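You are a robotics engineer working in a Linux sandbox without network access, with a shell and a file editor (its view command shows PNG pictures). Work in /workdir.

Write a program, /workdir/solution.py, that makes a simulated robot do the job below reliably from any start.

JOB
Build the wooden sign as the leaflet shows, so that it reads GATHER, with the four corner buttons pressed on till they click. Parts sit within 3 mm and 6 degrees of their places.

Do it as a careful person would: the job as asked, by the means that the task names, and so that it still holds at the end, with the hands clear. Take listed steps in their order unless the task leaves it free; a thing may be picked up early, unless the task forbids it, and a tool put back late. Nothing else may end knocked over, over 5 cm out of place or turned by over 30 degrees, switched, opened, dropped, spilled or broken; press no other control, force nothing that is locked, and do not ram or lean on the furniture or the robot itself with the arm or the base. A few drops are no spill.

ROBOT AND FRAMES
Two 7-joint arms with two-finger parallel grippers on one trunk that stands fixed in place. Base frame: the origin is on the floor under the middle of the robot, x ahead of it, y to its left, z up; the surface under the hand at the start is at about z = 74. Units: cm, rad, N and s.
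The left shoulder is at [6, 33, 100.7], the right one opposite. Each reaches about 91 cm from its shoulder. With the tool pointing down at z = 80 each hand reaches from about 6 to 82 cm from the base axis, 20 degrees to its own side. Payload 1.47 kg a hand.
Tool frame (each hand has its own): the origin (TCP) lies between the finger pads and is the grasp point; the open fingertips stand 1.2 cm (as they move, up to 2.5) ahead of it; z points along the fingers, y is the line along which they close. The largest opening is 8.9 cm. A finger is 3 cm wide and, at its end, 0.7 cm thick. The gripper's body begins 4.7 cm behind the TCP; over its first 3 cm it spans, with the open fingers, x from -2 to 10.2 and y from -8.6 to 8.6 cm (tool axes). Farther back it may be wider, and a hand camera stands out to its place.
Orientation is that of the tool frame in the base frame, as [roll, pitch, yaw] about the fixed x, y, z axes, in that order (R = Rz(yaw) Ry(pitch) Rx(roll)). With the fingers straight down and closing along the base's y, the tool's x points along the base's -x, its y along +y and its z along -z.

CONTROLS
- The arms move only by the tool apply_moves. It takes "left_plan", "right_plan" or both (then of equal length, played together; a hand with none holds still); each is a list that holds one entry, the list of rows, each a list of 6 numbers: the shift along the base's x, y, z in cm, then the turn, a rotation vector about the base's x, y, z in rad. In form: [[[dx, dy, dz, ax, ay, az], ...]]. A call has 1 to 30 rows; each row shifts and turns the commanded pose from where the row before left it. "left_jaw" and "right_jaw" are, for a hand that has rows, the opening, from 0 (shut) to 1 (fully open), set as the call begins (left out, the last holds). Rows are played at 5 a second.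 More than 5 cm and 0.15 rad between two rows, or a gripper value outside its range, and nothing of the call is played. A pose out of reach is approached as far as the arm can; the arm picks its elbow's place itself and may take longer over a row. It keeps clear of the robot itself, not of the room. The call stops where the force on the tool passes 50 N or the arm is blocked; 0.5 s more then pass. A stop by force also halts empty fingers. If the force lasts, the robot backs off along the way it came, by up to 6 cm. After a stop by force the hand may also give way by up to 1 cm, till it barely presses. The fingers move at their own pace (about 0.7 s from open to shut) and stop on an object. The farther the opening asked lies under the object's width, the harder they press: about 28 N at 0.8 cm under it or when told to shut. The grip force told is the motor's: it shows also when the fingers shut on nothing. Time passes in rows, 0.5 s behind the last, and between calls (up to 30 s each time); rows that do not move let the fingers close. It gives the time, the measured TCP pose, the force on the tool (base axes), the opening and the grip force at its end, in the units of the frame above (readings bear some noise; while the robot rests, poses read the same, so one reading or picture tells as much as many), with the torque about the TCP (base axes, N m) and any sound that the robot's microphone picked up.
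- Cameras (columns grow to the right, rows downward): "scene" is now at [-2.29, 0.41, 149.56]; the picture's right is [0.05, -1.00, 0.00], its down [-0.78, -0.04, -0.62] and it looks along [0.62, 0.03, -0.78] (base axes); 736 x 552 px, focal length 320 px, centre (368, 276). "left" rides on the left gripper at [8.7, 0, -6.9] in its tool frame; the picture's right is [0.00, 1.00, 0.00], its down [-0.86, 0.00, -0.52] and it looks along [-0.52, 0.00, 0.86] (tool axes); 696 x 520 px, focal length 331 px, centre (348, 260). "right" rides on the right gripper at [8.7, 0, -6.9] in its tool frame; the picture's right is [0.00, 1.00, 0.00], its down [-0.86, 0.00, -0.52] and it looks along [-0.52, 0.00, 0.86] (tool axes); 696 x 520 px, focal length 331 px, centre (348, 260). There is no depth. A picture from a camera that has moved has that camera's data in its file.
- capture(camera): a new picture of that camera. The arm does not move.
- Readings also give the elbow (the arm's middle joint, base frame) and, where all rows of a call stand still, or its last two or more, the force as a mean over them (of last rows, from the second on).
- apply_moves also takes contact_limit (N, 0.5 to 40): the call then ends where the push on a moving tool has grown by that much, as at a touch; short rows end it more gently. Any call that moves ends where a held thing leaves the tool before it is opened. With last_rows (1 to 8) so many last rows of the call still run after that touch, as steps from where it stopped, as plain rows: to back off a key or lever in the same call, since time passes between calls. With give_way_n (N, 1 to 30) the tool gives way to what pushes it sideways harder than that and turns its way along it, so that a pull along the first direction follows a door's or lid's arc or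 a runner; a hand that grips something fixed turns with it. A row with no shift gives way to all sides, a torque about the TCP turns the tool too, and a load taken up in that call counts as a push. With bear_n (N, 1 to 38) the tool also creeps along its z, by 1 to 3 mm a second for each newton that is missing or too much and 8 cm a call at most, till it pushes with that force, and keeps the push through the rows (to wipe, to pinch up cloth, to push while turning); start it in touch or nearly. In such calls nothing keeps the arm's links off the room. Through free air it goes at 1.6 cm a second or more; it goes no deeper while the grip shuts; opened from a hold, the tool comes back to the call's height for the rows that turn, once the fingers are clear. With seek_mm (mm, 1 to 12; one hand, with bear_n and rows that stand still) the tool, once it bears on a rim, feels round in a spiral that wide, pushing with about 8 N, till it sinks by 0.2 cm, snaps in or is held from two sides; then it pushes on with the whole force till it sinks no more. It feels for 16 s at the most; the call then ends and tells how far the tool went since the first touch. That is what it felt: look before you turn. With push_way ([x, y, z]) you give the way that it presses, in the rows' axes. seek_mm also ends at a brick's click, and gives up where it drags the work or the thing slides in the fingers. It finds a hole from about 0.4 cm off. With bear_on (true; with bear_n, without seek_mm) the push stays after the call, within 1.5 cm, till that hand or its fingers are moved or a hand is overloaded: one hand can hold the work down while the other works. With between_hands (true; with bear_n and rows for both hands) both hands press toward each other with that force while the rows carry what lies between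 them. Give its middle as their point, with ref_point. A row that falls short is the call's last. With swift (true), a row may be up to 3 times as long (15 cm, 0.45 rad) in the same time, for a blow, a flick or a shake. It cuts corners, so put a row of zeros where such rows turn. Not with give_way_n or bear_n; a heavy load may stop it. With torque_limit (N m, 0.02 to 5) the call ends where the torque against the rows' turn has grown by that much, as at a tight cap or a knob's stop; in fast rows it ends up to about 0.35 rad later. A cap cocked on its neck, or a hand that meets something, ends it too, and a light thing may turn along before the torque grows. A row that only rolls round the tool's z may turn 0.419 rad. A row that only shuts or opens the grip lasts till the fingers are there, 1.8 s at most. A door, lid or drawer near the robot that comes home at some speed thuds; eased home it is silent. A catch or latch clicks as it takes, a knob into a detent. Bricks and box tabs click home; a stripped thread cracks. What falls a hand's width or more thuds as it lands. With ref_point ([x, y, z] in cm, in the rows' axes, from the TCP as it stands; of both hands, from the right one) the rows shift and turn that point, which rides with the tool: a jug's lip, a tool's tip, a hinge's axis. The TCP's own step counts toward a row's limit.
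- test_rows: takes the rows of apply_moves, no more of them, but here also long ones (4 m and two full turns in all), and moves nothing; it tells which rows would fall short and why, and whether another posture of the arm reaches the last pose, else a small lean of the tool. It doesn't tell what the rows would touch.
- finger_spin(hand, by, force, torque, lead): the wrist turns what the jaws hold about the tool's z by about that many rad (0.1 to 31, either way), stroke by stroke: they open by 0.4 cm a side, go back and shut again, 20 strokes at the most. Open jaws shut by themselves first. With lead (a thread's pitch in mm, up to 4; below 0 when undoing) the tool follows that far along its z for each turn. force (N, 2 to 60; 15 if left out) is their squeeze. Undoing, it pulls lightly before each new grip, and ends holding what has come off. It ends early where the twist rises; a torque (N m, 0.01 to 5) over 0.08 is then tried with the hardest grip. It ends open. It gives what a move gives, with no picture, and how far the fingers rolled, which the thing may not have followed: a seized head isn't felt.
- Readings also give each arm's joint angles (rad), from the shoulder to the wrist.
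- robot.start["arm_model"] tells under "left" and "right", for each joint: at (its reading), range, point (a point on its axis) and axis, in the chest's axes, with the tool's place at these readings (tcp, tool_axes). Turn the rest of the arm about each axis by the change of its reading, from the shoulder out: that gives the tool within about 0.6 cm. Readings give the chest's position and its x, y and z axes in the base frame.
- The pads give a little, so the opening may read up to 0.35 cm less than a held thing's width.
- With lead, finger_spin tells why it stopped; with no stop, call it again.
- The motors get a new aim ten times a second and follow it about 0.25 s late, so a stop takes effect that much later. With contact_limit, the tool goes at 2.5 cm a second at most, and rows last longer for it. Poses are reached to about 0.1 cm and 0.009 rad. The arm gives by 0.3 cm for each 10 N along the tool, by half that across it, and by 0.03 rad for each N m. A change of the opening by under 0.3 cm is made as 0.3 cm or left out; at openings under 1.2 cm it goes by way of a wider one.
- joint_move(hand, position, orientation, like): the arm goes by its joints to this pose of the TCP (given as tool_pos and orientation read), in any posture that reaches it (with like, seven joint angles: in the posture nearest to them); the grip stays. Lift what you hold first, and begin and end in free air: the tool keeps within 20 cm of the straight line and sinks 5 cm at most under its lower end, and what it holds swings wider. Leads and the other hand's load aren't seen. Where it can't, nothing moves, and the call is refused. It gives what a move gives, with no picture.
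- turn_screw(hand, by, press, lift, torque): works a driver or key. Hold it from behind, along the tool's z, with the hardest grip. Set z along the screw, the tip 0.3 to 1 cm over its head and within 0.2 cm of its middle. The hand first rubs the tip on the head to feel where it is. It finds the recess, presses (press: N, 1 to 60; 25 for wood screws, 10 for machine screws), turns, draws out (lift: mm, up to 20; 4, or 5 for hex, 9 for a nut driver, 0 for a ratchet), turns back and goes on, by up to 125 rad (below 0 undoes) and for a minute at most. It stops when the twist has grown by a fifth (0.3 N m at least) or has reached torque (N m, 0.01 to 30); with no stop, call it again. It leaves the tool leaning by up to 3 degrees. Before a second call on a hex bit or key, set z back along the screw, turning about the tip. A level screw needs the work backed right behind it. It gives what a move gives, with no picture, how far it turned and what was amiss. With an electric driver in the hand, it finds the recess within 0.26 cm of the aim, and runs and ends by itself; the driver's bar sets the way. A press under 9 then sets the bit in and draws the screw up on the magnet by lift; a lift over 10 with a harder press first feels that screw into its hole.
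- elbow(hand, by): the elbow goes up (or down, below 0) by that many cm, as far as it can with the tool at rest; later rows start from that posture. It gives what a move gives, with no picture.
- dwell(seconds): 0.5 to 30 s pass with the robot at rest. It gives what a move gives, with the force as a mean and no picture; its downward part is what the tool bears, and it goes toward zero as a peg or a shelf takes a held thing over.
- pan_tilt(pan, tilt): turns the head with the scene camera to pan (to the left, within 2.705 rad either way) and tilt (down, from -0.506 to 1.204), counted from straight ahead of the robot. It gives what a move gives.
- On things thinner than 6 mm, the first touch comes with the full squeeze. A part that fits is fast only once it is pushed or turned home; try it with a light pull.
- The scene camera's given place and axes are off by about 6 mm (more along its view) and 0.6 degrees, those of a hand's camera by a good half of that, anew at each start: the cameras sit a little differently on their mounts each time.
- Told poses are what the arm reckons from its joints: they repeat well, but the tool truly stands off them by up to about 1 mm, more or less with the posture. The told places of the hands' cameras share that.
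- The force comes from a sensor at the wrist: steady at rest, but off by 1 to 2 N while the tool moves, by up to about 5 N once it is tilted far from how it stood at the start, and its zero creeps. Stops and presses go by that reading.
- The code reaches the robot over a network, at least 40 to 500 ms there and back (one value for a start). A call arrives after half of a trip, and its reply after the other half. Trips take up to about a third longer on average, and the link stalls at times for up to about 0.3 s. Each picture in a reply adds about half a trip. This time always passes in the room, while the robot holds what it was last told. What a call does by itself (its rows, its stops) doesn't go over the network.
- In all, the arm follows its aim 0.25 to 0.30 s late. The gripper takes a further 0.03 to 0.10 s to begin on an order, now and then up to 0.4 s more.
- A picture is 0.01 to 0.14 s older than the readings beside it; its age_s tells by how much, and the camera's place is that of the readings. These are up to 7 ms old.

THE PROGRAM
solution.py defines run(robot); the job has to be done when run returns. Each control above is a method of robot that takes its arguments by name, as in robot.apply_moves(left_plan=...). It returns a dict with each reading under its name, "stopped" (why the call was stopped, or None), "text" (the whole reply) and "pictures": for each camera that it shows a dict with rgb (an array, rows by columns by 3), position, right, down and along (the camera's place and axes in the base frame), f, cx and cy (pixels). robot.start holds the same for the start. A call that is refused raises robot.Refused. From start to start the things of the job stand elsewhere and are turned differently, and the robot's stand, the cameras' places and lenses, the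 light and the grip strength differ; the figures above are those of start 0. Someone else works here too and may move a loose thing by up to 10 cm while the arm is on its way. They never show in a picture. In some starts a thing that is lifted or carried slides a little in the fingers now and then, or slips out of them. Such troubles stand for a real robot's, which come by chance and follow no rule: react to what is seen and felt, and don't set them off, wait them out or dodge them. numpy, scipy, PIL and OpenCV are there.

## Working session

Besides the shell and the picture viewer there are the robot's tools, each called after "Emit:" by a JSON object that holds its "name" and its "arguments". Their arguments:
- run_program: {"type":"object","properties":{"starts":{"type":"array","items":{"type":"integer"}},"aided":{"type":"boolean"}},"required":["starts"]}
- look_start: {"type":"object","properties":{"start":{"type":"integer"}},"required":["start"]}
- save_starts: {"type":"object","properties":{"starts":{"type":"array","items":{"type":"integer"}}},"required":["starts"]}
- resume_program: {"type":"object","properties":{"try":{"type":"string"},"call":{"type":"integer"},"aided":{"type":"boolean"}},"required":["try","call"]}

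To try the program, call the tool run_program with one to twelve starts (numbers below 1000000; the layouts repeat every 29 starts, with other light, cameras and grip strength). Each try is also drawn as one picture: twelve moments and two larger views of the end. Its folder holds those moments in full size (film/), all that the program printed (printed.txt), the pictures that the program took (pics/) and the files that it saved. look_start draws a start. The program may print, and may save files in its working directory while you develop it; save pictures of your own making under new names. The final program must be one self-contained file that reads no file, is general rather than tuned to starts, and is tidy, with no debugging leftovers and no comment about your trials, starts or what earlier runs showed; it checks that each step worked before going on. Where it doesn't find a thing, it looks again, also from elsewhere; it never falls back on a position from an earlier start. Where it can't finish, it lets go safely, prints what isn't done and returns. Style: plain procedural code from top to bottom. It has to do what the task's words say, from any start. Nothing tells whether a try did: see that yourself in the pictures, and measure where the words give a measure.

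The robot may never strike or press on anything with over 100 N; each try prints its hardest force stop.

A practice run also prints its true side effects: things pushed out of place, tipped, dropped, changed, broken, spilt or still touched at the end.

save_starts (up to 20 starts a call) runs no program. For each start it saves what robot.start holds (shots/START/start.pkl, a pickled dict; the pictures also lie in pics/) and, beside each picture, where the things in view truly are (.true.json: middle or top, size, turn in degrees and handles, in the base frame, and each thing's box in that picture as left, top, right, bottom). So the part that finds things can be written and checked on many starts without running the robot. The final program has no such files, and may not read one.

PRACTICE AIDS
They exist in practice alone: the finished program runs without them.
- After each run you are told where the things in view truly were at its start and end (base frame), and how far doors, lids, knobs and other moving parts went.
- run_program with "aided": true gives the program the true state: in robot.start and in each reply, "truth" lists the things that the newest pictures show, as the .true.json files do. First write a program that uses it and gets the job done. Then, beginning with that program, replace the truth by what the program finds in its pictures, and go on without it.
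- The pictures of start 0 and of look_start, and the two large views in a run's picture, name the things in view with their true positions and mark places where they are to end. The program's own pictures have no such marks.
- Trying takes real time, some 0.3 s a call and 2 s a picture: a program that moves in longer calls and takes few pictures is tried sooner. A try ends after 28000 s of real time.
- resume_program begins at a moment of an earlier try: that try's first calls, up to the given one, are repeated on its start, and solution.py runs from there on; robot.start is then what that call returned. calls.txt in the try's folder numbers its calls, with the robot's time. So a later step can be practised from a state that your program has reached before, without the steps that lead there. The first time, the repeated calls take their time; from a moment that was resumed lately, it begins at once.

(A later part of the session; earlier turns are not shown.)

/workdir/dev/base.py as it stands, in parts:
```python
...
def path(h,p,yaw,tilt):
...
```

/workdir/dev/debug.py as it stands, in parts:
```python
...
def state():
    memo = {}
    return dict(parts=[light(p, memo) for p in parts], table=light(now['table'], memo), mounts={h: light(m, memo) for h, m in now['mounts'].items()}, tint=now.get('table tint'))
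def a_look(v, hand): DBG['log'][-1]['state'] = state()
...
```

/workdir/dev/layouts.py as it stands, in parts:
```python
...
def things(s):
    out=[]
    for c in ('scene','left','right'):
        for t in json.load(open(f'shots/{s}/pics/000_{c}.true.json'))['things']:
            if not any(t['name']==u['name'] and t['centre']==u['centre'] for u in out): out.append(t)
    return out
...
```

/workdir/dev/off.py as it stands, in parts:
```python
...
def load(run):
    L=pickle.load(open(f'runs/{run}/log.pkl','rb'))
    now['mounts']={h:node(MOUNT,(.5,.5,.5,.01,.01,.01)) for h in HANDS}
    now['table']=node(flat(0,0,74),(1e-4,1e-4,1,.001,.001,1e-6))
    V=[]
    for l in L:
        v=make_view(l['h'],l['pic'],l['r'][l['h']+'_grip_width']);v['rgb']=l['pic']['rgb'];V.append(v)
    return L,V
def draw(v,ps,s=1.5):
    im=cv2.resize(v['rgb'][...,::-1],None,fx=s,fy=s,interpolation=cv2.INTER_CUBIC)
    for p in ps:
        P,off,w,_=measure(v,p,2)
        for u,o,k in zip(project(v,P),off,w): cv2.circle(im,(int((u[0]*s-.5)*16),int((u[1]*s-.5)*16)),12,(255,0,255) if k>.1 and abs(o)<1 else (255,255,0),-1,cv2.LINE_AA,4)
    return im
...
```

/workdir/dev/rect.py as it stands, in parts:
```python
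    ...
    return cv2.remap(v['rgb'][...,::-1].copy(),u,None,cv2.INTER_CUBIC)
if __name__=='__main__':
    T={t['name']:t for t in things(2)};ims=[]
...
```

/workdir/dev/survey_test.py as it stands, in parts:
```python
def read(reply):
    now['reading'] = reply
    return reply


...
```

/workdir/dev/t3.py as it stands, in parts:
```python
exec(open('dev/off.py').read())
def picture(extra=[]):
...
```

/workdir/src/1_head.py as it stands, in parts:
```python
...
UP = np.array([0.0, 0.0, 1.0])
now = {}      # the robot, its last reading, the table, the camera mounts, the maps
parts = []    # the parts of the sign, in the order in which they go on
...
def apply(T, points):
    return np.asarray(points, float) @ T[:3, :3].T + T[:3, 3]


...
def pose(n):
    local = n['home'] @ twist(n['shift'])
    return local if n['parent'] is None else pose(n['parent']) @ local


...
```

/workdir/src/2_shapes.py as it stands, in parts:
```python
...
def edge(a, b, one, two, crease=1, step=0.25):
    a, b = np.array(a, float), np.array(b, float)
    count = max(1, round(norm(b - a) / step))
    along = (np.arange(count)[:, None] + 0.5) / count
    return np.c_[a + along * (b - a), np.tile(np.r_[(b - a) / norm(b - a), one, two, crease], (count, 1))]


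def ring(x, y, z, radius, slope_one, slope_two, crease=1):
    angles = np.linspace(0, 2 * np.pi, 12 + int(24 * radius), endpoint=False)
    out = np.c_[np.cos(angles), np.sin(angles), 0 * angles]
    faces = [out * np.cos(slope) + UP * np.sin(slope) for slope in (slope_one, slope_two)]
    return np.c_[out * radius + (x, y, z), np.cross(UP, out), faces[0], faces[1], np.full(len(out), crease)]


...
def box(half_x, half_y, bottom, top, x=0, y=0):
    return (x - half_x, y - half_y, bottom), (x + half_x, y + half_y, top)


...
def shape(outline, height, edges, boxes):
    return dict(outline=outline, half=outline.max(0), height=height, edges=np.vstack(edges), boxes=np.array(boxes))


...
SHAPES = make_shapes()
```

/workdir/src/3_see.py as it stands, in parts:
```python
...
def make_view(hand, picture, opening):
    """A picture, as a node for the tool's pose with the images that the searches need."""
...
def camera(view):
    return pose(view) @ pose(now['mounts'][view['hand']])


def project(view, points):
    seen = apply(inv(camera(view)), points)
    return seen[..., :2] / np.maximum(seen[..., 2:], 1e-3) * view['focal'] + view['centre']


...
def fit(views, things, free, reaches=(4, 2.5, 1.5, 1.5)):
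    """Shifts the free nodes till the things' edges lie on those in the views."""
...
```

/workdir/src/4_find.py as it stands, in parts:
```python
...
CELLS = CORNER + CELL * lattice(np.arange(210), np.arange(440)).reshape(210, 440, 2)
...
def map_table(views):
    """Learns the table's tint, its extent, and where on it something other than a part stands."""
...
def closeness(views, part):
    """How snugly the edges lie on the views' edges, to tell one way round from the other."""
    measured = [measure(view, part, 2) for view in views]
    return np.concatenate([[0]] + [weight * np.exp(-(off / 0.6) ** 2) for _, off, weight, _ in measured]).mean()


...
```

```bash
cd /workdir; cat > dev/show.py <<'E'
import sys
sys.path.insert(0,'dev')
exec(open('dev/off.py').read())
_L={}
def getlog(run):
    if run not in _L: _L[run]=pickle.load(open(f'runs/{run}/log.pkl','rb'))
    return _L[run]
def restore(run,i,after=0):
    """view i with the state as it was at view i+after"""
    import copy
    L=getlog(run); l=L[i]; st=copy.deepcopy(L[min(i+after,len(L)-1)]['state'])
    pic=dict(l['pic'],rgb=cv2.imread(f'runs/{run}/v{i:03d}.png')[...,::-1])
    now['mounts']=st['mounts'];now['table']=st['table'];now['table tint']=st['tint'];now['reading']=l['r']
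    parts[:]=st['parts']
    v=make_view(l['h'],pic,l['r'][l['h']+'_grip_width']);v['rgb']=pic['rgb'];v['id']=i
    for p in parts:
        if p['state']=='held' and p['parent']['hand']==l['h']: p['parent']=v
    return v
def crop(v,ps,centre,size,s):
    im=draw(v,ps,s); u=project(v,np.array([centre]))[0]*s
    x0=int(np.clip(u[0]-size/2,0,im.shape[1]-size));y0=int(np.clip(u[1]-size/2,0,im.shape[0]-size))
    return im[y0:y0+size,x0:x0+size]
def sheet(ims,cols):
    ims=list(ims)+[np.zeros_like(ims[0])]*(-len(ims)%cols)
    return np.vstack([np.hstack(ims[i:i+cols]) for i in range(0,len(ims),cols)])
if __name__=='__main__' and len(sys.argv)>2:
    ims=[]
    for a in sys.argv[2:]:
        v=restore(sys.argv[1],int(a.rstrip('r')))
        im=draw(v,[] if a.endswith('r') else [p for p in parts if p['state']!='lost'],1)
        cv2.putText(im,a,(5,20),0,.7,(0,0,255),2);ims.append(im)
    cv2.imwrite('/tmp/o.png',sheet(ims,min(len(ims),2 if len(ims)<5 else 3)))
E
cat > /tmp/a.py <<'E'
__name__='x'
exec(open('dev/show.py').read())
ims=[]
for run,i in [('012_start47',19),('012_start47',67),('012_start47',64),('012_start2',204),('012_start2',205),('012_start2',206),('012_start2',207),('012_start2',220)]:
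    v=restore(run,i)
    b=[p for p in parts if p['kind']=='button']
    p=min(b,key=lambda p:norm(pose(p)[:2,3]-pose(v)[:2,3]))
    d=norm(camera(v)[:3,3]-pose(p)[:3,3]);s=d/3.6
    c=apply(pose(p),[0,0,.8])
    ims+=[crop(v,[],c,380,s),crop(v,[p],c,380,s)]
cv2.imwrite('/tmp/o.png',sheet(ims,4))
E
python /tmp/a.py
```

```text
(no output)
```

View /tmp/o.png

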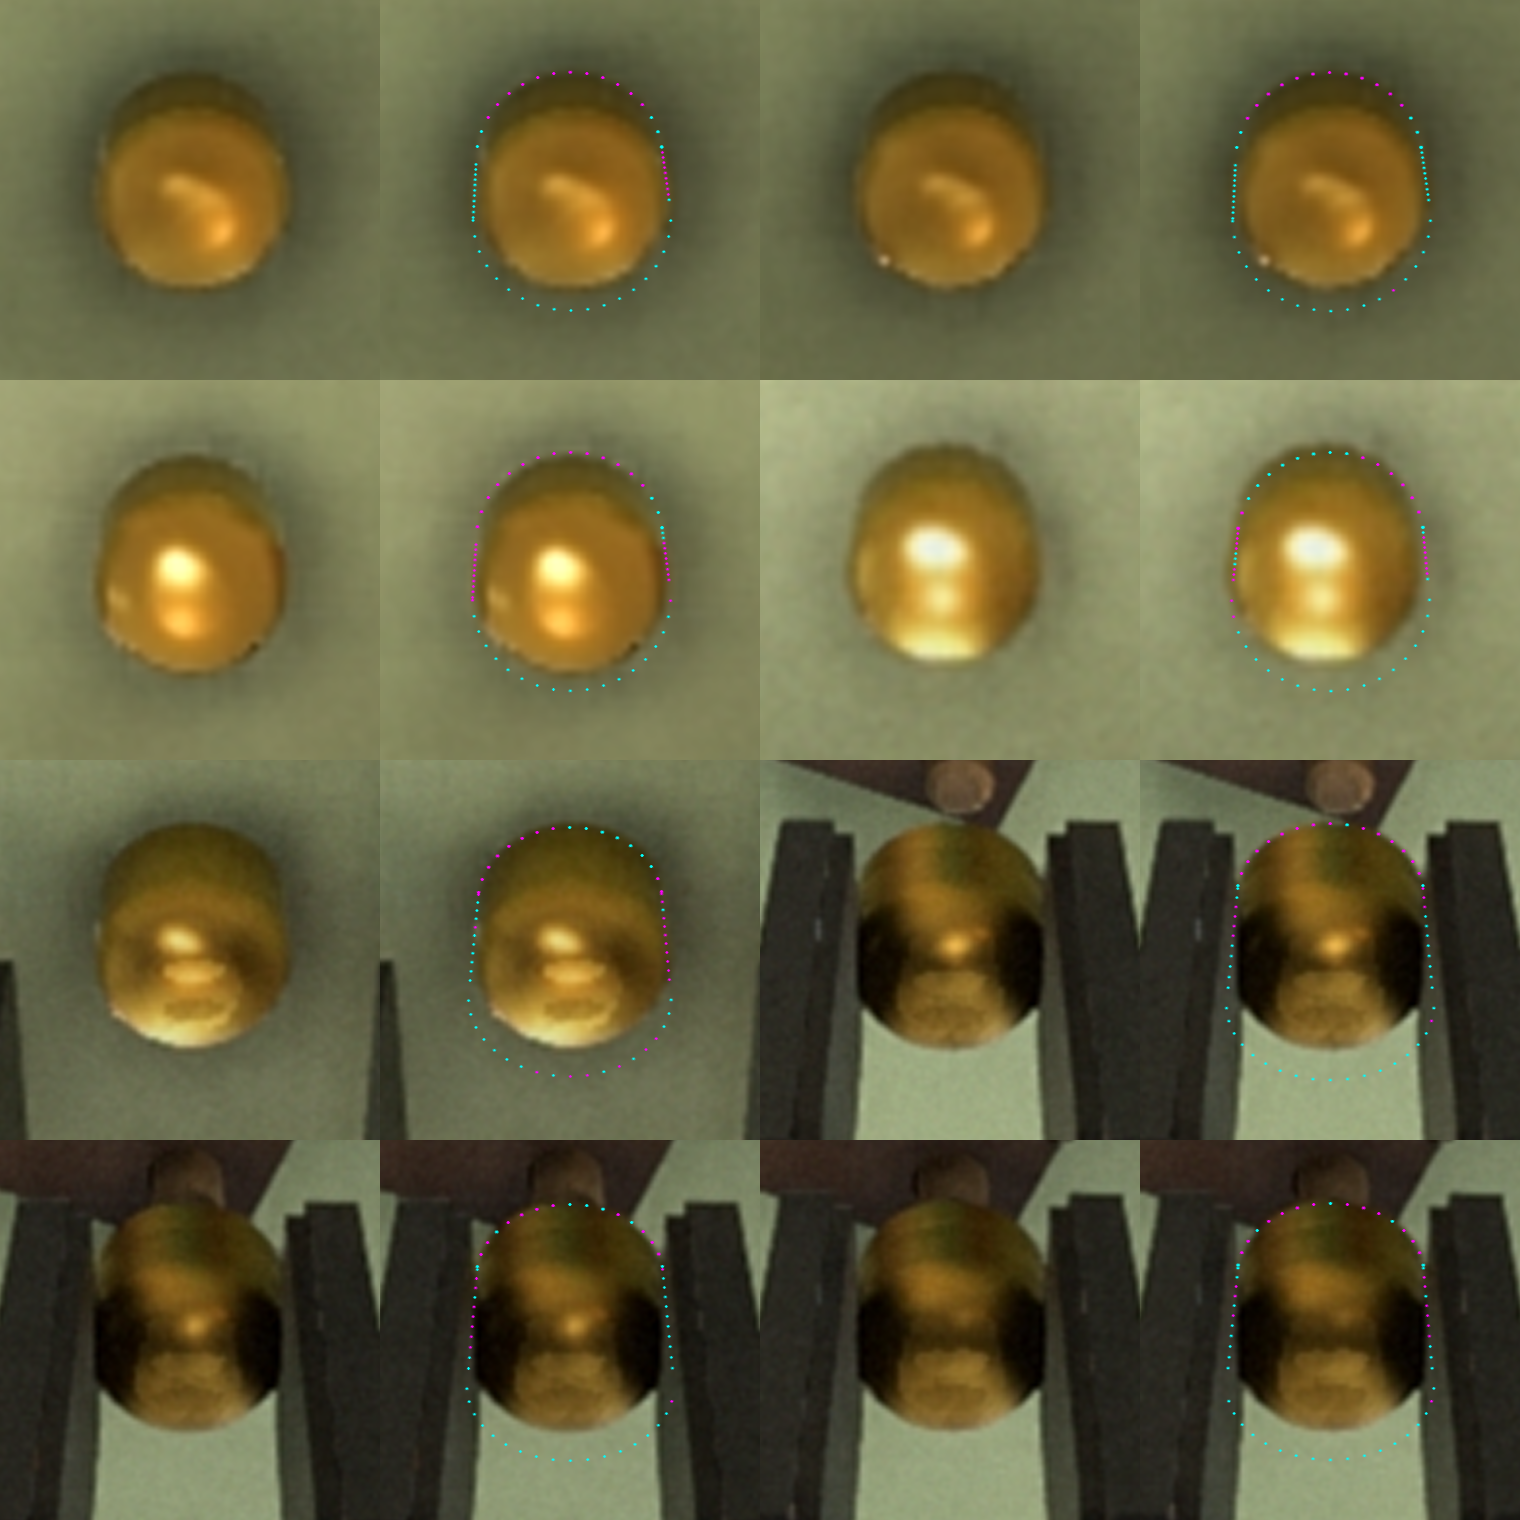

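```bash
cd /workdir; cat > /tmp/a.py <<'E'
__name__='x'
exec(open('dev/show.py').read())
def dome(h1,kind,top=1.6):
    edges=[ring(0,0,0,1,-np.pi/2,0)]
    if kind=='ell':
        t=np.linspace(0,np.pi/2,9)[:-1]; r=np.cos(t); z=h1+(top-h1)*np.sin(t)
    elif kind=='cap':
        c=top-h1;R=(1+c*c)/(2*c);t=np.linspace(np.arcsin(1/R),0,9)[:-1];r=R*np.sin(t);z=top-R+R*np.cos(t)
    prof=np.c_[np.r_[1,r,0],np.r_[0,z,top]]
    d=np.diff(prof,axis=0);sl=np.arctan2(-d[:,0],d[:,1])
    for (r_,z_),a,b in zip(prof[1:],sl,sl[1:]): edges.append(ring(0,0,z_,r_,a,b,0))
    for angle in np.linspace(0, 2 * np.pi, 32, endpoint=False):
        one, out, two = ((np.cos(angle + d), np.sin(angle + d), 0) for d in (-np.pi / 32, 0, np.pi / 32))
        edges.append(edge(np.array(out), np.array(out)+h1*UP, one, two, 0, 0.15))
    return np.vstack(edges)
C=[('012_start47',19),('012_start47',64),('012_start47',65),('012_start2',204),('012_start2',205),('012_start2',206),('012_start2',220)]
S=[]
for run,i in C:
    v=restore(run,i);S.append((v,dict(now),list(parts)))
SHAPES['button']['boxes']=np.array([box(.6,.6,0,1)])
for kind in('ell','cap'):
  for h1 in(.8,.9,1.0,1.05,1.1,1.15,1.2,1.3):
    SHAPES['button']['edges']=dome(h1,kind);o=[]
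    for v,n,ps in S:
        now.update(n);parts[:]=ps
        p=min([p for p in parts if p['kind']=='button'],key=lambda p:norm(pose(p)[:2,3]-pose(v)[:2,3]))
        s0=p['shift'].copy();fit([v],[p],[p],(4,3,2,1.5));o.append(closeness([v],p));p['shift']=s0
    print(kind,h1,np.array(o),np.mean(o).round(3))
E
python /tmp/a.py
```

```text
ell 0.8 [0.488 0.679 0.499 0.76  0.346 0.286 0.347] 0.486
ell 0.9 [0.47  0.691 0.553 0.797 0.399 0.388 0.361] 0.523
ell 1.0 [0.425 0.587 0.592 0.818 0.532 0.526 0.479] 0.566
ell 1.05 [0.441 0.634 0.606 0.761 0.653 0.519 0.464] 0.583
ell 1.1 [0.31  0.572 0.528 0.76  0.62  0.517 0.458] 0.538
ell 1.15 [0.41  0.547 0.44  0.733 0.495 0.482 0.441] 0.507
ell 1.2 [0.403 0.497 0.44  0.738 0.392 0.405 0.414] 0.47
ell 1.3 [0.089 0.431 0.428 0.675 0.385 0.374 0.344] 0.39
cap 0.8 [0.383 0.63  0.485 0.635 0.464 0.41  0.314] 0.474
cap 0.9 [0.428 0.656 0.527 0.76  0.398 0.255 0.335] 0.48
cap 1.0 [0.459 0.716 0.532 0.801 0.448 0.306 0.395] 0.522
cap 1.05 [0.468 0.68  0.494 0.825 0.421 0.355 0.333] 0.511
cap 1.1 [0.314 0.592 0.571 0.805 0.5   0.383 0.365] 0.505
cap 1.15 [0.296 0.582 0.582 0.746 0.53  0.409 0.352] 0.5
cap 1.2 [0.398 0.46  0.457 0.747 0.549 0.433 0.365] 0.487
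cap 1.3 [0.228 0.447 0.415 0.682 0.415 0.377 0.382] 0.421
```

```bash
cd /workdir; cat > /tmp/a.py <<'E'
__name__='x'
exec(open('dev/show.py').read())
for run in('012_start2','012_start47'):
    L=getlog(run)
    for i in range(16):
        r=L[i]['r'];h=L[i]['h'];print(i,h,r[h+'_tool_pos'],'el',r[h+'_elbow'],r[h+'_joint angles'])
    E=np.array([[l['r']['left_elbow'],l['r']['right_elbow']] for l in L]);print(E.min(0),E.max(0))
E
python /tmp/a.py; sed -n 15,24p runs/012_start2/calls.txt | cut -c1-250; ls runs/012_start2 runs/012_start2/film | head -40
```

```text
0 left [46.76, 45.93, 100.29] el [-2.19, 33.52, 129.28] [-0.084, -0.449, -0.227, 2.499, -0.084, 0.682, -0.051]
1 left [70.15, 42.0, 96.58] el [19.28, 33.69, 127.29] [0.021, 0.288, -0.18, 1.899, 0.279, 0.435, -0.354]
2 left [66.21, 13.19, 97.68] el [16.91, 29.0, 128.11] [0.379, 0.225, -0.063, 1.951, 0.003, 0.428, 0.016]
3 left [44.02, 15.88, 94.88] el [1.61, 35.5, 130.0] [0.476, -0.349, -0.04, 2.545, -0.086, 0.651, 0.199]
4 left [52.71, 11.55, 91.14] el [16.21, 28.69, 128.39] [0.358, 0.202, 0.08, 1.957, -0.028, 0.984, 1.747]
5 left [57.92, 9.41, 85.34] el [20.41, 22.59, 124.58] [0.627, 0.463, -0.009, 1.838, -0.75, 0.956, 1.998]
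6 left [61.41, 11.28, 90.14] el [26.2, 34.31, 122.49] [-0.239, 0.611, 0.75, 1.566, -0.335, 1.131, -1.435]
7 left [56.61, 23.35, 85.5] el [22.3, 44.91, 122.61] [-0.838, 0.623, 0.906, 1.915, 0.197, 0.984, -1.934]
8 right [46.77, -45.96, 100.31] el [-2.21, -33.72, 129.3] [-0.066, -0.449, -0.243, 2.496, -0.099, 0.689, -0.042]
9 right [70.1, -41.98, 96.57] el [19.3, -33.5, 127.3] [0.045, 0.288, -0.206, 1.901, 0.309, 0.435, -0.384]
10 right [66.25, -13.12, 97.61] el [16.9, -28.8, 128.1] [0.412, 0.227, -0.094, 1.955, 0.016, 0.421, 0.01]
11 right [43.97, -15.93, 94.83] el [1.48, -35.39, 130.01] [0.463, -0.349, -0.028, 2.546, -0.072, 0.651, 0.187]
12 right [52.73, -11.65, 91.08] el [16.29, -28.79, 128.29] [0.342, 0.204, 0.094, 1.955, -0.026, 0.986, 1.744]
13 right [57.92, -9.33, 85.39] el [20.31, -22.39, 124.61] [0.648, 0.463, -0.033, 1.838, -0.735, 0.951, 1.991]
14 right [61.39, -11.26, 90.21] el [26.11, -34.1, 122.62] [-0.234, 0.602, 0.737, 1.571, -0.316, 1.122, -1.452]
15 right [56.46, -24.15, 85.16] el [22.1, -46.6, 121.7] [-0.904, 0.672, 0.955, 1.92, 0.171, 0.983, -1.925]
[[ -9.91  17.38 113.69]
 [ -9.91 -46.6  112.  ]] [[ 28.69  44.91 130.2 ]
 [ 33.62 -13.71 130.11]]
0 left [46.77, 45.93, 100.21] el [-2.09, 33.4, 129.41] [-0.094, -0.445, -0.215, 2.501, -0.089, 0.681, -0.042]
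1 left [70.17, 42.03, 96.66] el [19.31, 33.7, 127.3] [0.021, 0.288, -0.182, 1.894, 0.307, 0.442, -0.386]
2 left [66.23, 13.18, 97.57] el [16.9, 28.9, 128.1] [0.393, 0.225, -0.075, 1.955, 0.003, 0.421, 0.019]
3 left [44.05, 15.95, 94.87] el [1.61, 35.69, 130.0] [0.492, -0.349, -0.058, 2.546, -0.094, 0.649, 0.206]
4 left [52.64, 11.6, 91.08] el [16.18, 28.69, 128.4] [0.37, 0.202, 0.063, 1.957, -0.01, 0.986, 1.735]
5 left [57.99, 9.39, 85.42] el [20.32, 22.51, 124.6] [0.639, 0.461, -0.026, 1.84, -0.745, 0.949, 1.993]
6 left [61.22, 11.24, 90.18] el [26.01, 34.2, 122.82] [-0.237, 0.597, 0.74, 1.581, -0.319, 1.117, -1.443]
7 left [56.48, 23.47, 85.3] el [22.3, 46.11, 121.89] [-0.883, 0.667, 0.955, 1.913, 0.148, 0.986, -1.899]
8 right [46.77, -45.97, 100.24] el [-2.09, -33.59, 129.31] [-0.073, -0.445, -0.237, 2.496, -0.094, 0.688, -0.044]
9 right [70.14, -41.95, 96.58] el [19.3, -33.5, 127.31] [0.035, 0.29, -0.195, 1.895, 0.3, 0.442, -0.377]
10 right [66.29, -13.21, 97.63] el [16.9, -28.89, 128.1] [0.398, 0.225, -0.082, 1.96, 0.017, 0.408, 0.009]
11 right [43.96, -15.89, 94.82] el [1.49, -35.31, 130.0] [0.459, -0.349, -0.021, 2.546, -0.075, 0.651, 0.19]
12 right [52.73, -11.55, 91.05] el [16.3, -28.8, 128.31] [0.34, 0.206, 0.096, 1.953, -0.021, 0.986, 1.742]
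13 right [57.9, -9.42, 85.43] el [20.52, -22.81, 124.61] [0.614, 0.461, 0.005, 1.836, -0.757, 0.963, 1.998]
14 right [61.4, -11.27, 90.25] el [26.2, -34.3, 122.5] [-0.246, 0.611, 0.757, 1.567, -0.335, 1.131, -1.435]
15 right [56.46, -24.16, 85.12] el [22.09, -46.6, 121.69] [-0.908, 0.672, 0.955, 1.922, 0.173, 0.981, -1.927]
[[ -9.9   16.29 112.11]
 [ -9.91 -48.9  121.17]] [[ 33.39  48.87 130.51]
 [ 27.6  -22.81 130.5 ]]
15 31.9 s apply_moves
16 32.2 s capture
17 38.1 s apply_moves
18 38.3 s capture
19 41.2 s apply_moves
20 41.4 s capture
21 42.9 s apply_moves
22 47.5 s apply_moves
23 49.8 s joint_move
24 51.6 s apply_moves
runs/012_start2:
calls.txt
dbg.txt
film
film.png
log.pkl
pics
printed.txt
solution.py
v000.png
v001.png
v002.png
v003.png
v004.png
v005.png
v006.png
v007.png
v008.png
v009.png
v010.png
v011.png
v012.png
v013.png
v014.png
v015.png
v016.png
v017.png
v018.png
v019.png
v020.png
v021.png
v022.png
v023.png
v024.png
v025.png
v026.png
v027.png
v028.png
v029.png
v030.png
```

View /workdir/runs/012_start2/film.png

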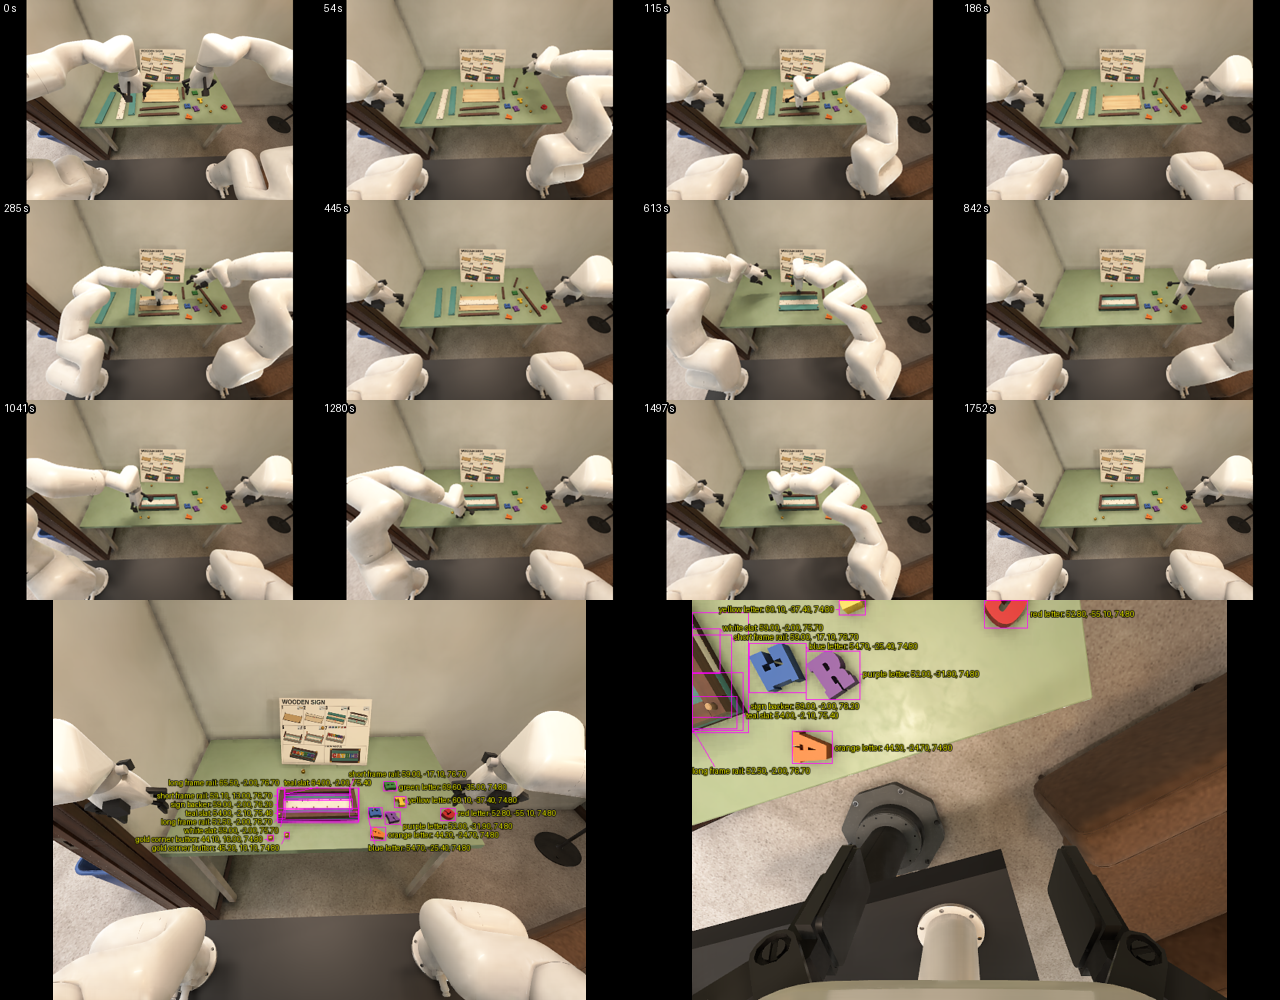

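```bash
cd /workdir; ls shots/0 shots/0/pics; cat > /tmp/a.py <<'E'
import cv2,glob,numpy as np
ims=[cv2.resize(cv2.imread(glob.glob(f'shots/{s}/pics/*scene.png')[0]),None,fx=.62,fy=.62,interpolation=cv2.INTER_AREA) for s in (0,2,5,9,12,18,21,24,27)]
cv2.imwrite('/tmp/o.png',np.vstack([np.hstack(ims[i:i+3]) for i in (0,3,6)]))
E
python /tmp/a.py
```

```text
shots/0:
pics
start.pkl

shots/0/pics:
000_left.json
000_left.png
000_left.true.json
000_right.json
000_right.png
000_right.true.json
000_scene.json
000_scene.png
000_scene.true.json
```

View /tmp/o.png

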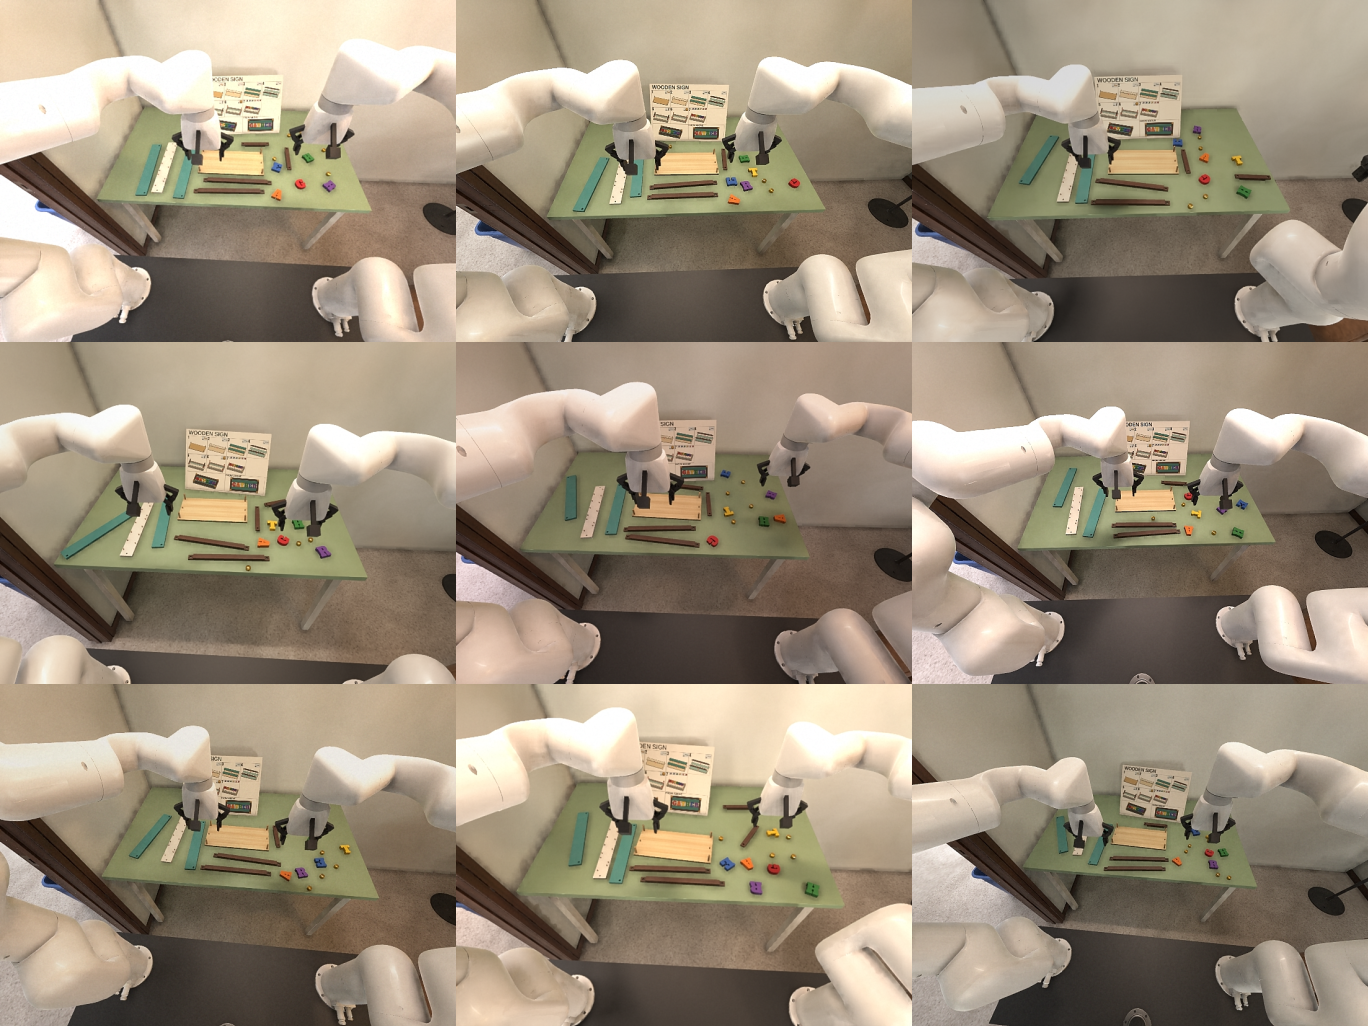

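```bash
cd /workdir; cat > /tmp/a.py <<'E'
__name__='x'
exec(open('dev/show.py').read())
st=pickle.load(open('shots/2/start.pkl','rb'))
M=st['arm_model'];print(M['left'])
for run in('012_start2','012_start47'):
    V=[];restore(run,16)
    for i in range(16):
        l=getlog(run)[i];pic=dict(l['pic'],rgb=cv2.imread(f'runs/{run}/v{i:03d}.png')[...,::-1]);V.append(make_view(l['h'],pic,8.9))
    map_table(V);P=CELLS[now['top']>0];print(run,P.min(0),P.max(0),[ (x,P[abs(P[:,0]-x)<.3][:,1].max().round(1)) for x in (48,60,80)])
for run in RUNS:
    L,V=load(run);map_table(V);P=CELLS[now['top']>0];print(run,P.min(0),P.max(0),[ (x,P[abs(P[:,0]-x)<.3][:,1].max().round(1)) for x in (48,60,80)])
E
python /tmp/a.py
```

```text
{'at': [0.77388, -0.31364, -0.13561, 2.07205, -0.04241, 1.38073, -2.48884], 'range': [[-3.05433, 3.05433], [-2.02458, 2.05949], [-3.05433, 3.05433], [-0.05236, 3.15905], [-3.05433, 3.05433], [-1.65806, 3.10669], [-3.05433, 3.05433]], 'point': [[6.0, 33.0, 0.0], [6.0, 33.0, 0.0], [-0.46, 39.32, 27.87], [3.57, 36.37, 29.48], [31.65, 15.31, 30.61], [31.65, 15.31, 30.61], [37.68, 10.69, 20.9]], 'axis': [[0.0, 0.0, -1.0], [0.6989, 0.7152, 0.0], [0.2206, -0.2156, -0.9512], [0.6006, 0.7985, -0.0417], [-0.78, 0.5965, 0.189], [0.6075, 0.7943, -0.0001], [0.0001, 0.0, 1.0]], 'slides': [False, False, False, False, False, False, False], 'tcp': [37.68, 10.69, 5.92], 'tool_axes': [[-1.0, 0.0001, 0.0001], [0.0001, 1.0, 0.0], [-0.0001, 0.0, -1.0]]}
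012_start2 [ 39.2 -63.6] [106.4  56. ] [(48, np.float64(56.0)), (60, np.float64(56.0)), (80, np.float64(56.0))]
012_start47 [ 39.2 -63.6] [104.4  56. ] [(48, np.float64(56.0)), (60, np.float64(56.0)), (80, np.float64(56.0))]
010_start22 [ 39.2 -48.4] [105.2  70.4] [(48, np.float64(68.0)), (60, np.float64(70.4)), (80, np.float64(70.0))]
010_start4 [ 39.2 -44.4] [104.8  76.8] [(48, np.float64(76.4)), (60, np.float64(76.8)), (80, np.float64(76.8))]
011_start30 [ 39.2 -59.6] [105.2  61.6] [(48, np.float64(60.4)), (60, np.float64(61.6)), (80, np.float64(61.6))]
011_start32 [ 38.4 -49.2] [104.8  71.6] [(48, np.float64(71.6)), (60, np.float64(71.6)), (80, np.float64(71.6))]
011_start38 [ 44.  -49.2] [105.2  71.6] [(48, np.float64(64.8)), (60, np.float64(71.2)), (80, np.float64(71.6))]
011_start43 [ 38.8 -48.8] [105.6  70.8] [(48, np.float64(70.8)), (60, np.float64(70.8)), (80, np.float64(70.8))]
011_start44 [ 44.  -59.2] [104.8  61.2] [(48, np.float64(59.6)), (60, np.float64(61.2)), (80, np.float64(61.2))]
011_start46 [ 38.8 -44. ] [105.2  75.6] [(48, np.float64(75.6)), (60, np.float64(75.6)), (80, np.float64(75.6))]
011_start47 [ 38.8 -64. ] [105.2  56. ] [(48, np.float64(56.0)), (60, np.float64(56.0)), (80, np.float64(56.0))]
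011_start55 [ 39.2 -63.6] [104.8  56. ] [(48, np.float64(56.0)), (60, np.float64(56.0)), (80, np.float64(56.0))]
```

```bash
cd /workdir; cat > /tmp/a.py <<'E'
__name__='x'
exec(open('dev/show.py').read())
for run in('012_start2','012_start47'):
    L=getlog(run);last=None
    for i,l in enumerate(L):
        r=l['r']
        if r['left_elbow'][1]>38 and (last is None or norm(np.array(r['left_tool_pos'])-last)>4):
            last=np.array(r['left_tool_pos']);print(run,i,r['left_tool_pos'],r['left_orientation'],'el',r['left_elbow'],r['left_joint angles'])
for s in range(29):
    T=things(s);b=[t for t in T if t['name']=='sign backer'][0]
    sl=sorted([t for t in T if 'slat' in t['name']],key=lambda t:-t['centre'][1])
    print(s,'by %.0f'%b['centre'][1],[(t['name'][0],round(t['centre'][0]),round(t['centre'][1]-b['centre'][1]),round(t['yaw'])) for t in sl])
E
python /tmp/a.py;  cut -c1-230 runs/012_start47/dbg.txt | grep -v "study True" | sed -n 71,110p
```

```text
012_start2 7 [56.61, 23.35, 85.5] [-3.133, -0.661, -1.819] el [22.3, 44.91, 122.61] [-0.838, 0.623, 0.906, 1.915, 0.197, 0.984, -1.934]
012_start47 7 [56.48, 23.47, 85.3] [3.138, -0.674, -1.808] el [22.3, 46.11, 121.89] [-0.883, 0.667, 0.955, 1.913, 0.148, 0.986, -1.899]
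012_start47 497 [55.66, 33.8, 84.68] [-3.142, -0.3, -1.201] el [15.72, 48.7, 124.1] [-1.29, 0.588, 1.234, 2.18, -0.403, 0.71, -1.037]
012_start47 498 [45.08, 15.42, 88.28] [-3.14, -0.101, -1.206] el [12.0, 38.41, 129.29] [-1.408, 0.26, 1.82, 2.388, -0.264, 0.764, -0.611]
012_start47 517 [55.73, 33.82, 84.92] [3.138, -0.303, -1.197] el [15.6, 48.52, 124.19] [-1.292, 0.585, 1.234, 2.175, -0.389, 0.714, -1.044]
012_start47 518 [45.13, 15.39, 88.14] [3.14, -0.092, -1.201] el [12.2, 38.1, 129.41] [-1.379, 0.253, 1.792, 2.381, -0.26, 0.771, -0.604]
012_start47 580 [55.67, 33.83, 84.84] [3.135, -0.298, -1.192] el [15.61, 48.87, 124.0] [-1.295, 0.597, 1.243, 2.173, -0.415, 0.724, -1.019]
012_start47 581 [45.15, 15.44, 88.23] [-3.142, -0.101, -1.201] el [12.2, 38.59, 129.31] [-1.393, 0.267, 1.805, 2.386, -0.272, 0.766, -0.599]
0 by 2 [('t', 58, 40, 3), ('w', 59, 33, -1), ('t', 57, 22, -2)]
1 by 1 [('t', 58, 43, 8), ('w', 65, 32, 4), ('t', 60, 22, 0)]
2 by -4 [('t', 57, 45, -7), ('w', 60, 32, 0), ('t', 64, 24, 3)]
3 by 10 [('t', 66, 49, -10), ('w', 65, 33, -6), ('t', 57, 24, -2)]
4 by 17 [('t', 60, 48, 164), ('w', 66, 32, 8), ('t', 59, 22, 3)]
5 by -1 [('t', 70, 50, 169), ('w', 61, 33, 0), ('t', 60, 26, 0)]
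6 by 7 [('t', 69, 43, -4), ('w', 65, 30, 177), ('t', 58, 22, 1)]
7 by 8 [('t', 67, 42, 17), ('w', 59, 30, 4), ('t', 58, 22, 0)]
8 by 2 [('t', 70, 47, -142), ('w', 60, 30, -2), ('t', 60, 22, -2)]
9 by 11 [('t', 61, 48, -36), ('w', 65, 32, -180), ('t', 70, 22, 5)]
10 by -5 [('t', 60, 44, 178), ('w', 63, 33, 2), ('t', 62, 23, 0)]
11 by 4 [('t', 63, 47, -159), ('w', 66, 34, -1), ('t', 66, 25, -5)]
12 by 10 [('t', 70, 50, -159), ('w', 61, 35, 6), ('t', 63, 25, -176)]
13 by 9 [('t', 58, 41, 7), ('w', 66, 29, -6), ('t', 60, 20, 0)]
14 by 12 [('t', 67, 45, -180), ('w', 62, 32, -2), ('t', 60, -1, -94)]
15 by -0 [('t', 64, 48, 163), ('w', 68, 34, -9), ('t', 70, 23, 1)]
16 by 3 [('t', 64, 40, -16), ('w', 58, 28, -1), ('t', 60, 21, 0)]
17 by 17 [('t', 66, 46, 177), ('w', 57, 37, -5), ('t', 66, 25, 9)]
18 by -4 [('t', 79, 46, 176), ('w', 62, 37, 3), ('t', 60, 26, -8)]
19 by 6 [('t', 71, 47, -158), ('w', 58, 33, -4), ('t', 58, 22, 174)]
20 by 2 [('t', 73, 50, 175), ('w', 76, 36, -5), ('t', 74, 25, -10)]
21 by 2 [('t', 66, 45, -15), ('w', 65, 31, -4), ('t', 62, 21, 1)]
22 by 12 [('t', 62, 47, 146), ('w', 62, 30, 0), ('t', 58, 22, -1)]
23 by -1 [('t', 62, 46, -163), ('w', 61, 34, 4), ('t', 60, 24, -1)]
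24 by 8 [('t', 68, 42, 12), ('w', 62, 28, 1), ('t', 60, 21, 0)]
25 by 5 [('t', 60, 47, 20), ('w', 71, 34, -3), ('t', 58, 26, 0)]
26 by -3 [('t', 70, 41, 6), ('w', 57, 32, 3), ('t', 58, 22, 1)]
27 by 7 [('t', 70, 48, -156), ('w', 70, 34, -177), ('t', 65, 22, 176)]
28 by 1 [('t', 70, 48, 4), ('w', 76, 34, 1), ('t', 62, 23, 6)]
  656 #377   home_in white slat v [116] 0.98 [61.551 33.098  0.048]
  663 #381   play left 7 [ 0.   0.  -2.1  0.   0.   0. ] {'contact_limit': 6} z 76.68 F [0.1, -0.5, 0.2] T [0.07, 0.02, -0.01] w 6.21 None
  669 #384   picked white slat 4.91 [0.038, 0.45, -0.044, 1.857, 0.023, 0.838, 0.033]
  689 #398   play left 9 [ 0.   0.  -0.8  0.   0.   0. ] {'contact_limit': 8} z 77.94 F [0.0, -0.3, -0.8] T [0.06, 0.05, 0.13] w 4.91 None
  692 #401   play left 6 [ 0.   0.  -0.6  0.   0.   0. ] {'contact_limit': 8} z 77.47 F [0.0, -0.2, 2.1] T [0.14, 0.11, 0.02] w 4.91 None
  701 #410   put_on white slat True
  712 #415 PICK teal slat left [59.891 21.89  -0.14 ] hold [0.    0.    2.661] tilt 0.00 askew False cost 0.0 0.0 open 6.1 False 0.7
  715 #417   home_in teal slat v [130] 0.89 [59.936 21.858 -0.141]
  722 #421   play left 5 [ 0.   0.  -1.5  0.   0.   0. ] {'contact_limit': 6} z 76.61 F [0.3, -0.4, 0.2] T [0.06, 0.06, -0.02] w 6.15 None
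  727 #424   picked teal slat 4.91 [0.127, 0.436, 0.084, 1.881, -0.049, 0.826, 0.094]
  747 #437   play left 9 [ 0.   0.  -0.8  0.   0.   0. ] {'contact_limit': 8} z 80.7 F [0.0, -0.4, -0.4] T [0.06, 0.01, -0.02] w 4.91 None
  751 #440   play left 9 [ 0.   0.  -2.1  0.   0.   0. ] {'contact_limit': 8} z 78.87 F [-0.1, 0.3, 2.8] T [0.01, 0.14, -0.01] w 4.91 None
  753 #441   play left 6 [ 0.   0.  -0.5  0.   0.   0. ] {'contact_limit': 8} z 78.85 F [-2.1, 2.0, 9.2] T [0.04, 0.35, -0.03] w 4.91 None
  753 #443   SINK FAILED teal slat
  776 #465   play left 9 [ 0.   0.  -0.8  0.   0.   0. ] {'contact_limit': 8} z 80.69 F [-0.1, 0.9, -0.9] T [0.06, 0.0, -0.01] w 4.91 None
  779 #468   play left 9 [ 0.   0.  -2.1  0.   0.   0. ] {'contact_limit': 8} z 78.85 F [0.6, -0.3, 2.9] T [0.02, 0.12, -0.02] w 4.91 None
  782 #469   play left 6 [ 0.   0.  -0.5  0.   0.   0. ] {'contact_limit': 8} z 78.82 F [-3.3, 2.2, 9.3] T [0.03, 0.36, -0.13] w 4.91 None
  782 #471   SINK FAILED teal slat
  797 #484   play left 8 [ 0.   0.  -0.8  0.   0.   0. ] {'contact_limit': 8} z 80.59 F [-0.4, -0.4, -0.9] T [0.06, -0.05, -0.02] w 4.91 None
  801 #487   play left 8 [ 0.  0. -2.  0.  0.  0.] {'contact_limit': 8} z 78.84 F [0.7, 0.4, 2.8] T [-0.06, 0.11, -0.03] w 4.91 None
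  803 #488   play left 6 [ 0.   0.  -0.5  0.   0.   0. ] {'contact_limit': 8} z 78.82 F [-1.2, 2.2, 8.5] T [-0.08, 0.28, -0.05] w 4.91 None
  803 #490   SINK FAILED teal slat
  808 #491   put_on teal slat False
  808 #491 TIDY teal slat held
  821 #495   play left 15 [ 0.   0.  -5.8  0.   0.   0. ] {'contact_limit': 5} z 77.06 F [1.2, -0.2, 0.9] T [0.02, 0.18, -0.01] w 4.91 None
  822 #496   play left 6 [ 0.   0.  -0.6  0.   0.   0. ] {'contact_limit': 4} z 77.06 F [-0.5, 0.0, 0.4] T [-0.04, -0.15, -0.03] w 4.91 stopped in row 3 (left hand): the force on the tool changed by as much as was asked; the comma
  830 #502   home_in teal slat v [172] 0.89 [63.98  17.952 -0.4  ]
  830 #502   put_down teal slat True
  868 #526 PICK teal slat left [63.942 17.968 -0.399] hold [0.    0.    2.661] tilt 0.00 askew False cost 0.0 0.0 open 6.1 False 0.7
  872 #528   home_in teal slat v [181] 0.89 [63.976 17.948 -0.4  ]
  879 #532   play left 5 [ 0.   0.  -1.4  0.   0.   0. ] {'contact_limit': 6} z 76.66 F [0.2, 0.2, 0.1] T [-0.04, 0.03, -0.02] w 6.15 None
  884 #535   picked teal slat 4.91 [0.188, 0.578, 0.079, 1.651, -0.052, 0.913, -0.113]
  909 #554   play left 8 [ 0.   0.  -0.8  0.   0.   0. ] {'contact_limit': 8} z 80.63 F [-0.2, -0.5, -0.6] T [0.05, -0.03, -0.01] w 4.91 None
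  913 #557   play left 8 [ 0.  0. -2.  0.  0.  0.] {'contact_limit': 8} z 78.85 F [0.7, 0.1, 2.6] T [-0.06, 0.07, -0.07] w 4.91 None
  915 #558   play left 6 [ 0.   0.  -0.5  0.   0.   0. ] {'contact_limit': 8} z 78.83 F [-0.9, 1.7, 8.7] T [-0.02, 0.29, -0.07] w 4.91 None
  915 #560   SINK FAILED teal slat
  931 #573   play left 9 [ 0.   0.  -0.8  0.   0.   0. ] {'contact_limit': 8} z 80.71 F [-0.1, -0.2, -0.8] T [0.05, -0.05, -0.05] w 4.91 None
  935 #576   play left 9 [ 0.  0. -2.  0.  0.  0.] {'contact_limit': 8} z 78.89 F [-0.1, 0.0, 2.4] T [0.02, 0.09, -0.03] w 4.91 None
  938 #577   play left 6 [ 0.   0.  -0.5  0.   0.   0. ] {'contact_limit': 8} z 78.81 F [-1.5, 1.7, 7.5] T [0.0, 0.23, -0.07] w 4.91 None
  938 #579   SINK FAILED teal slat
```

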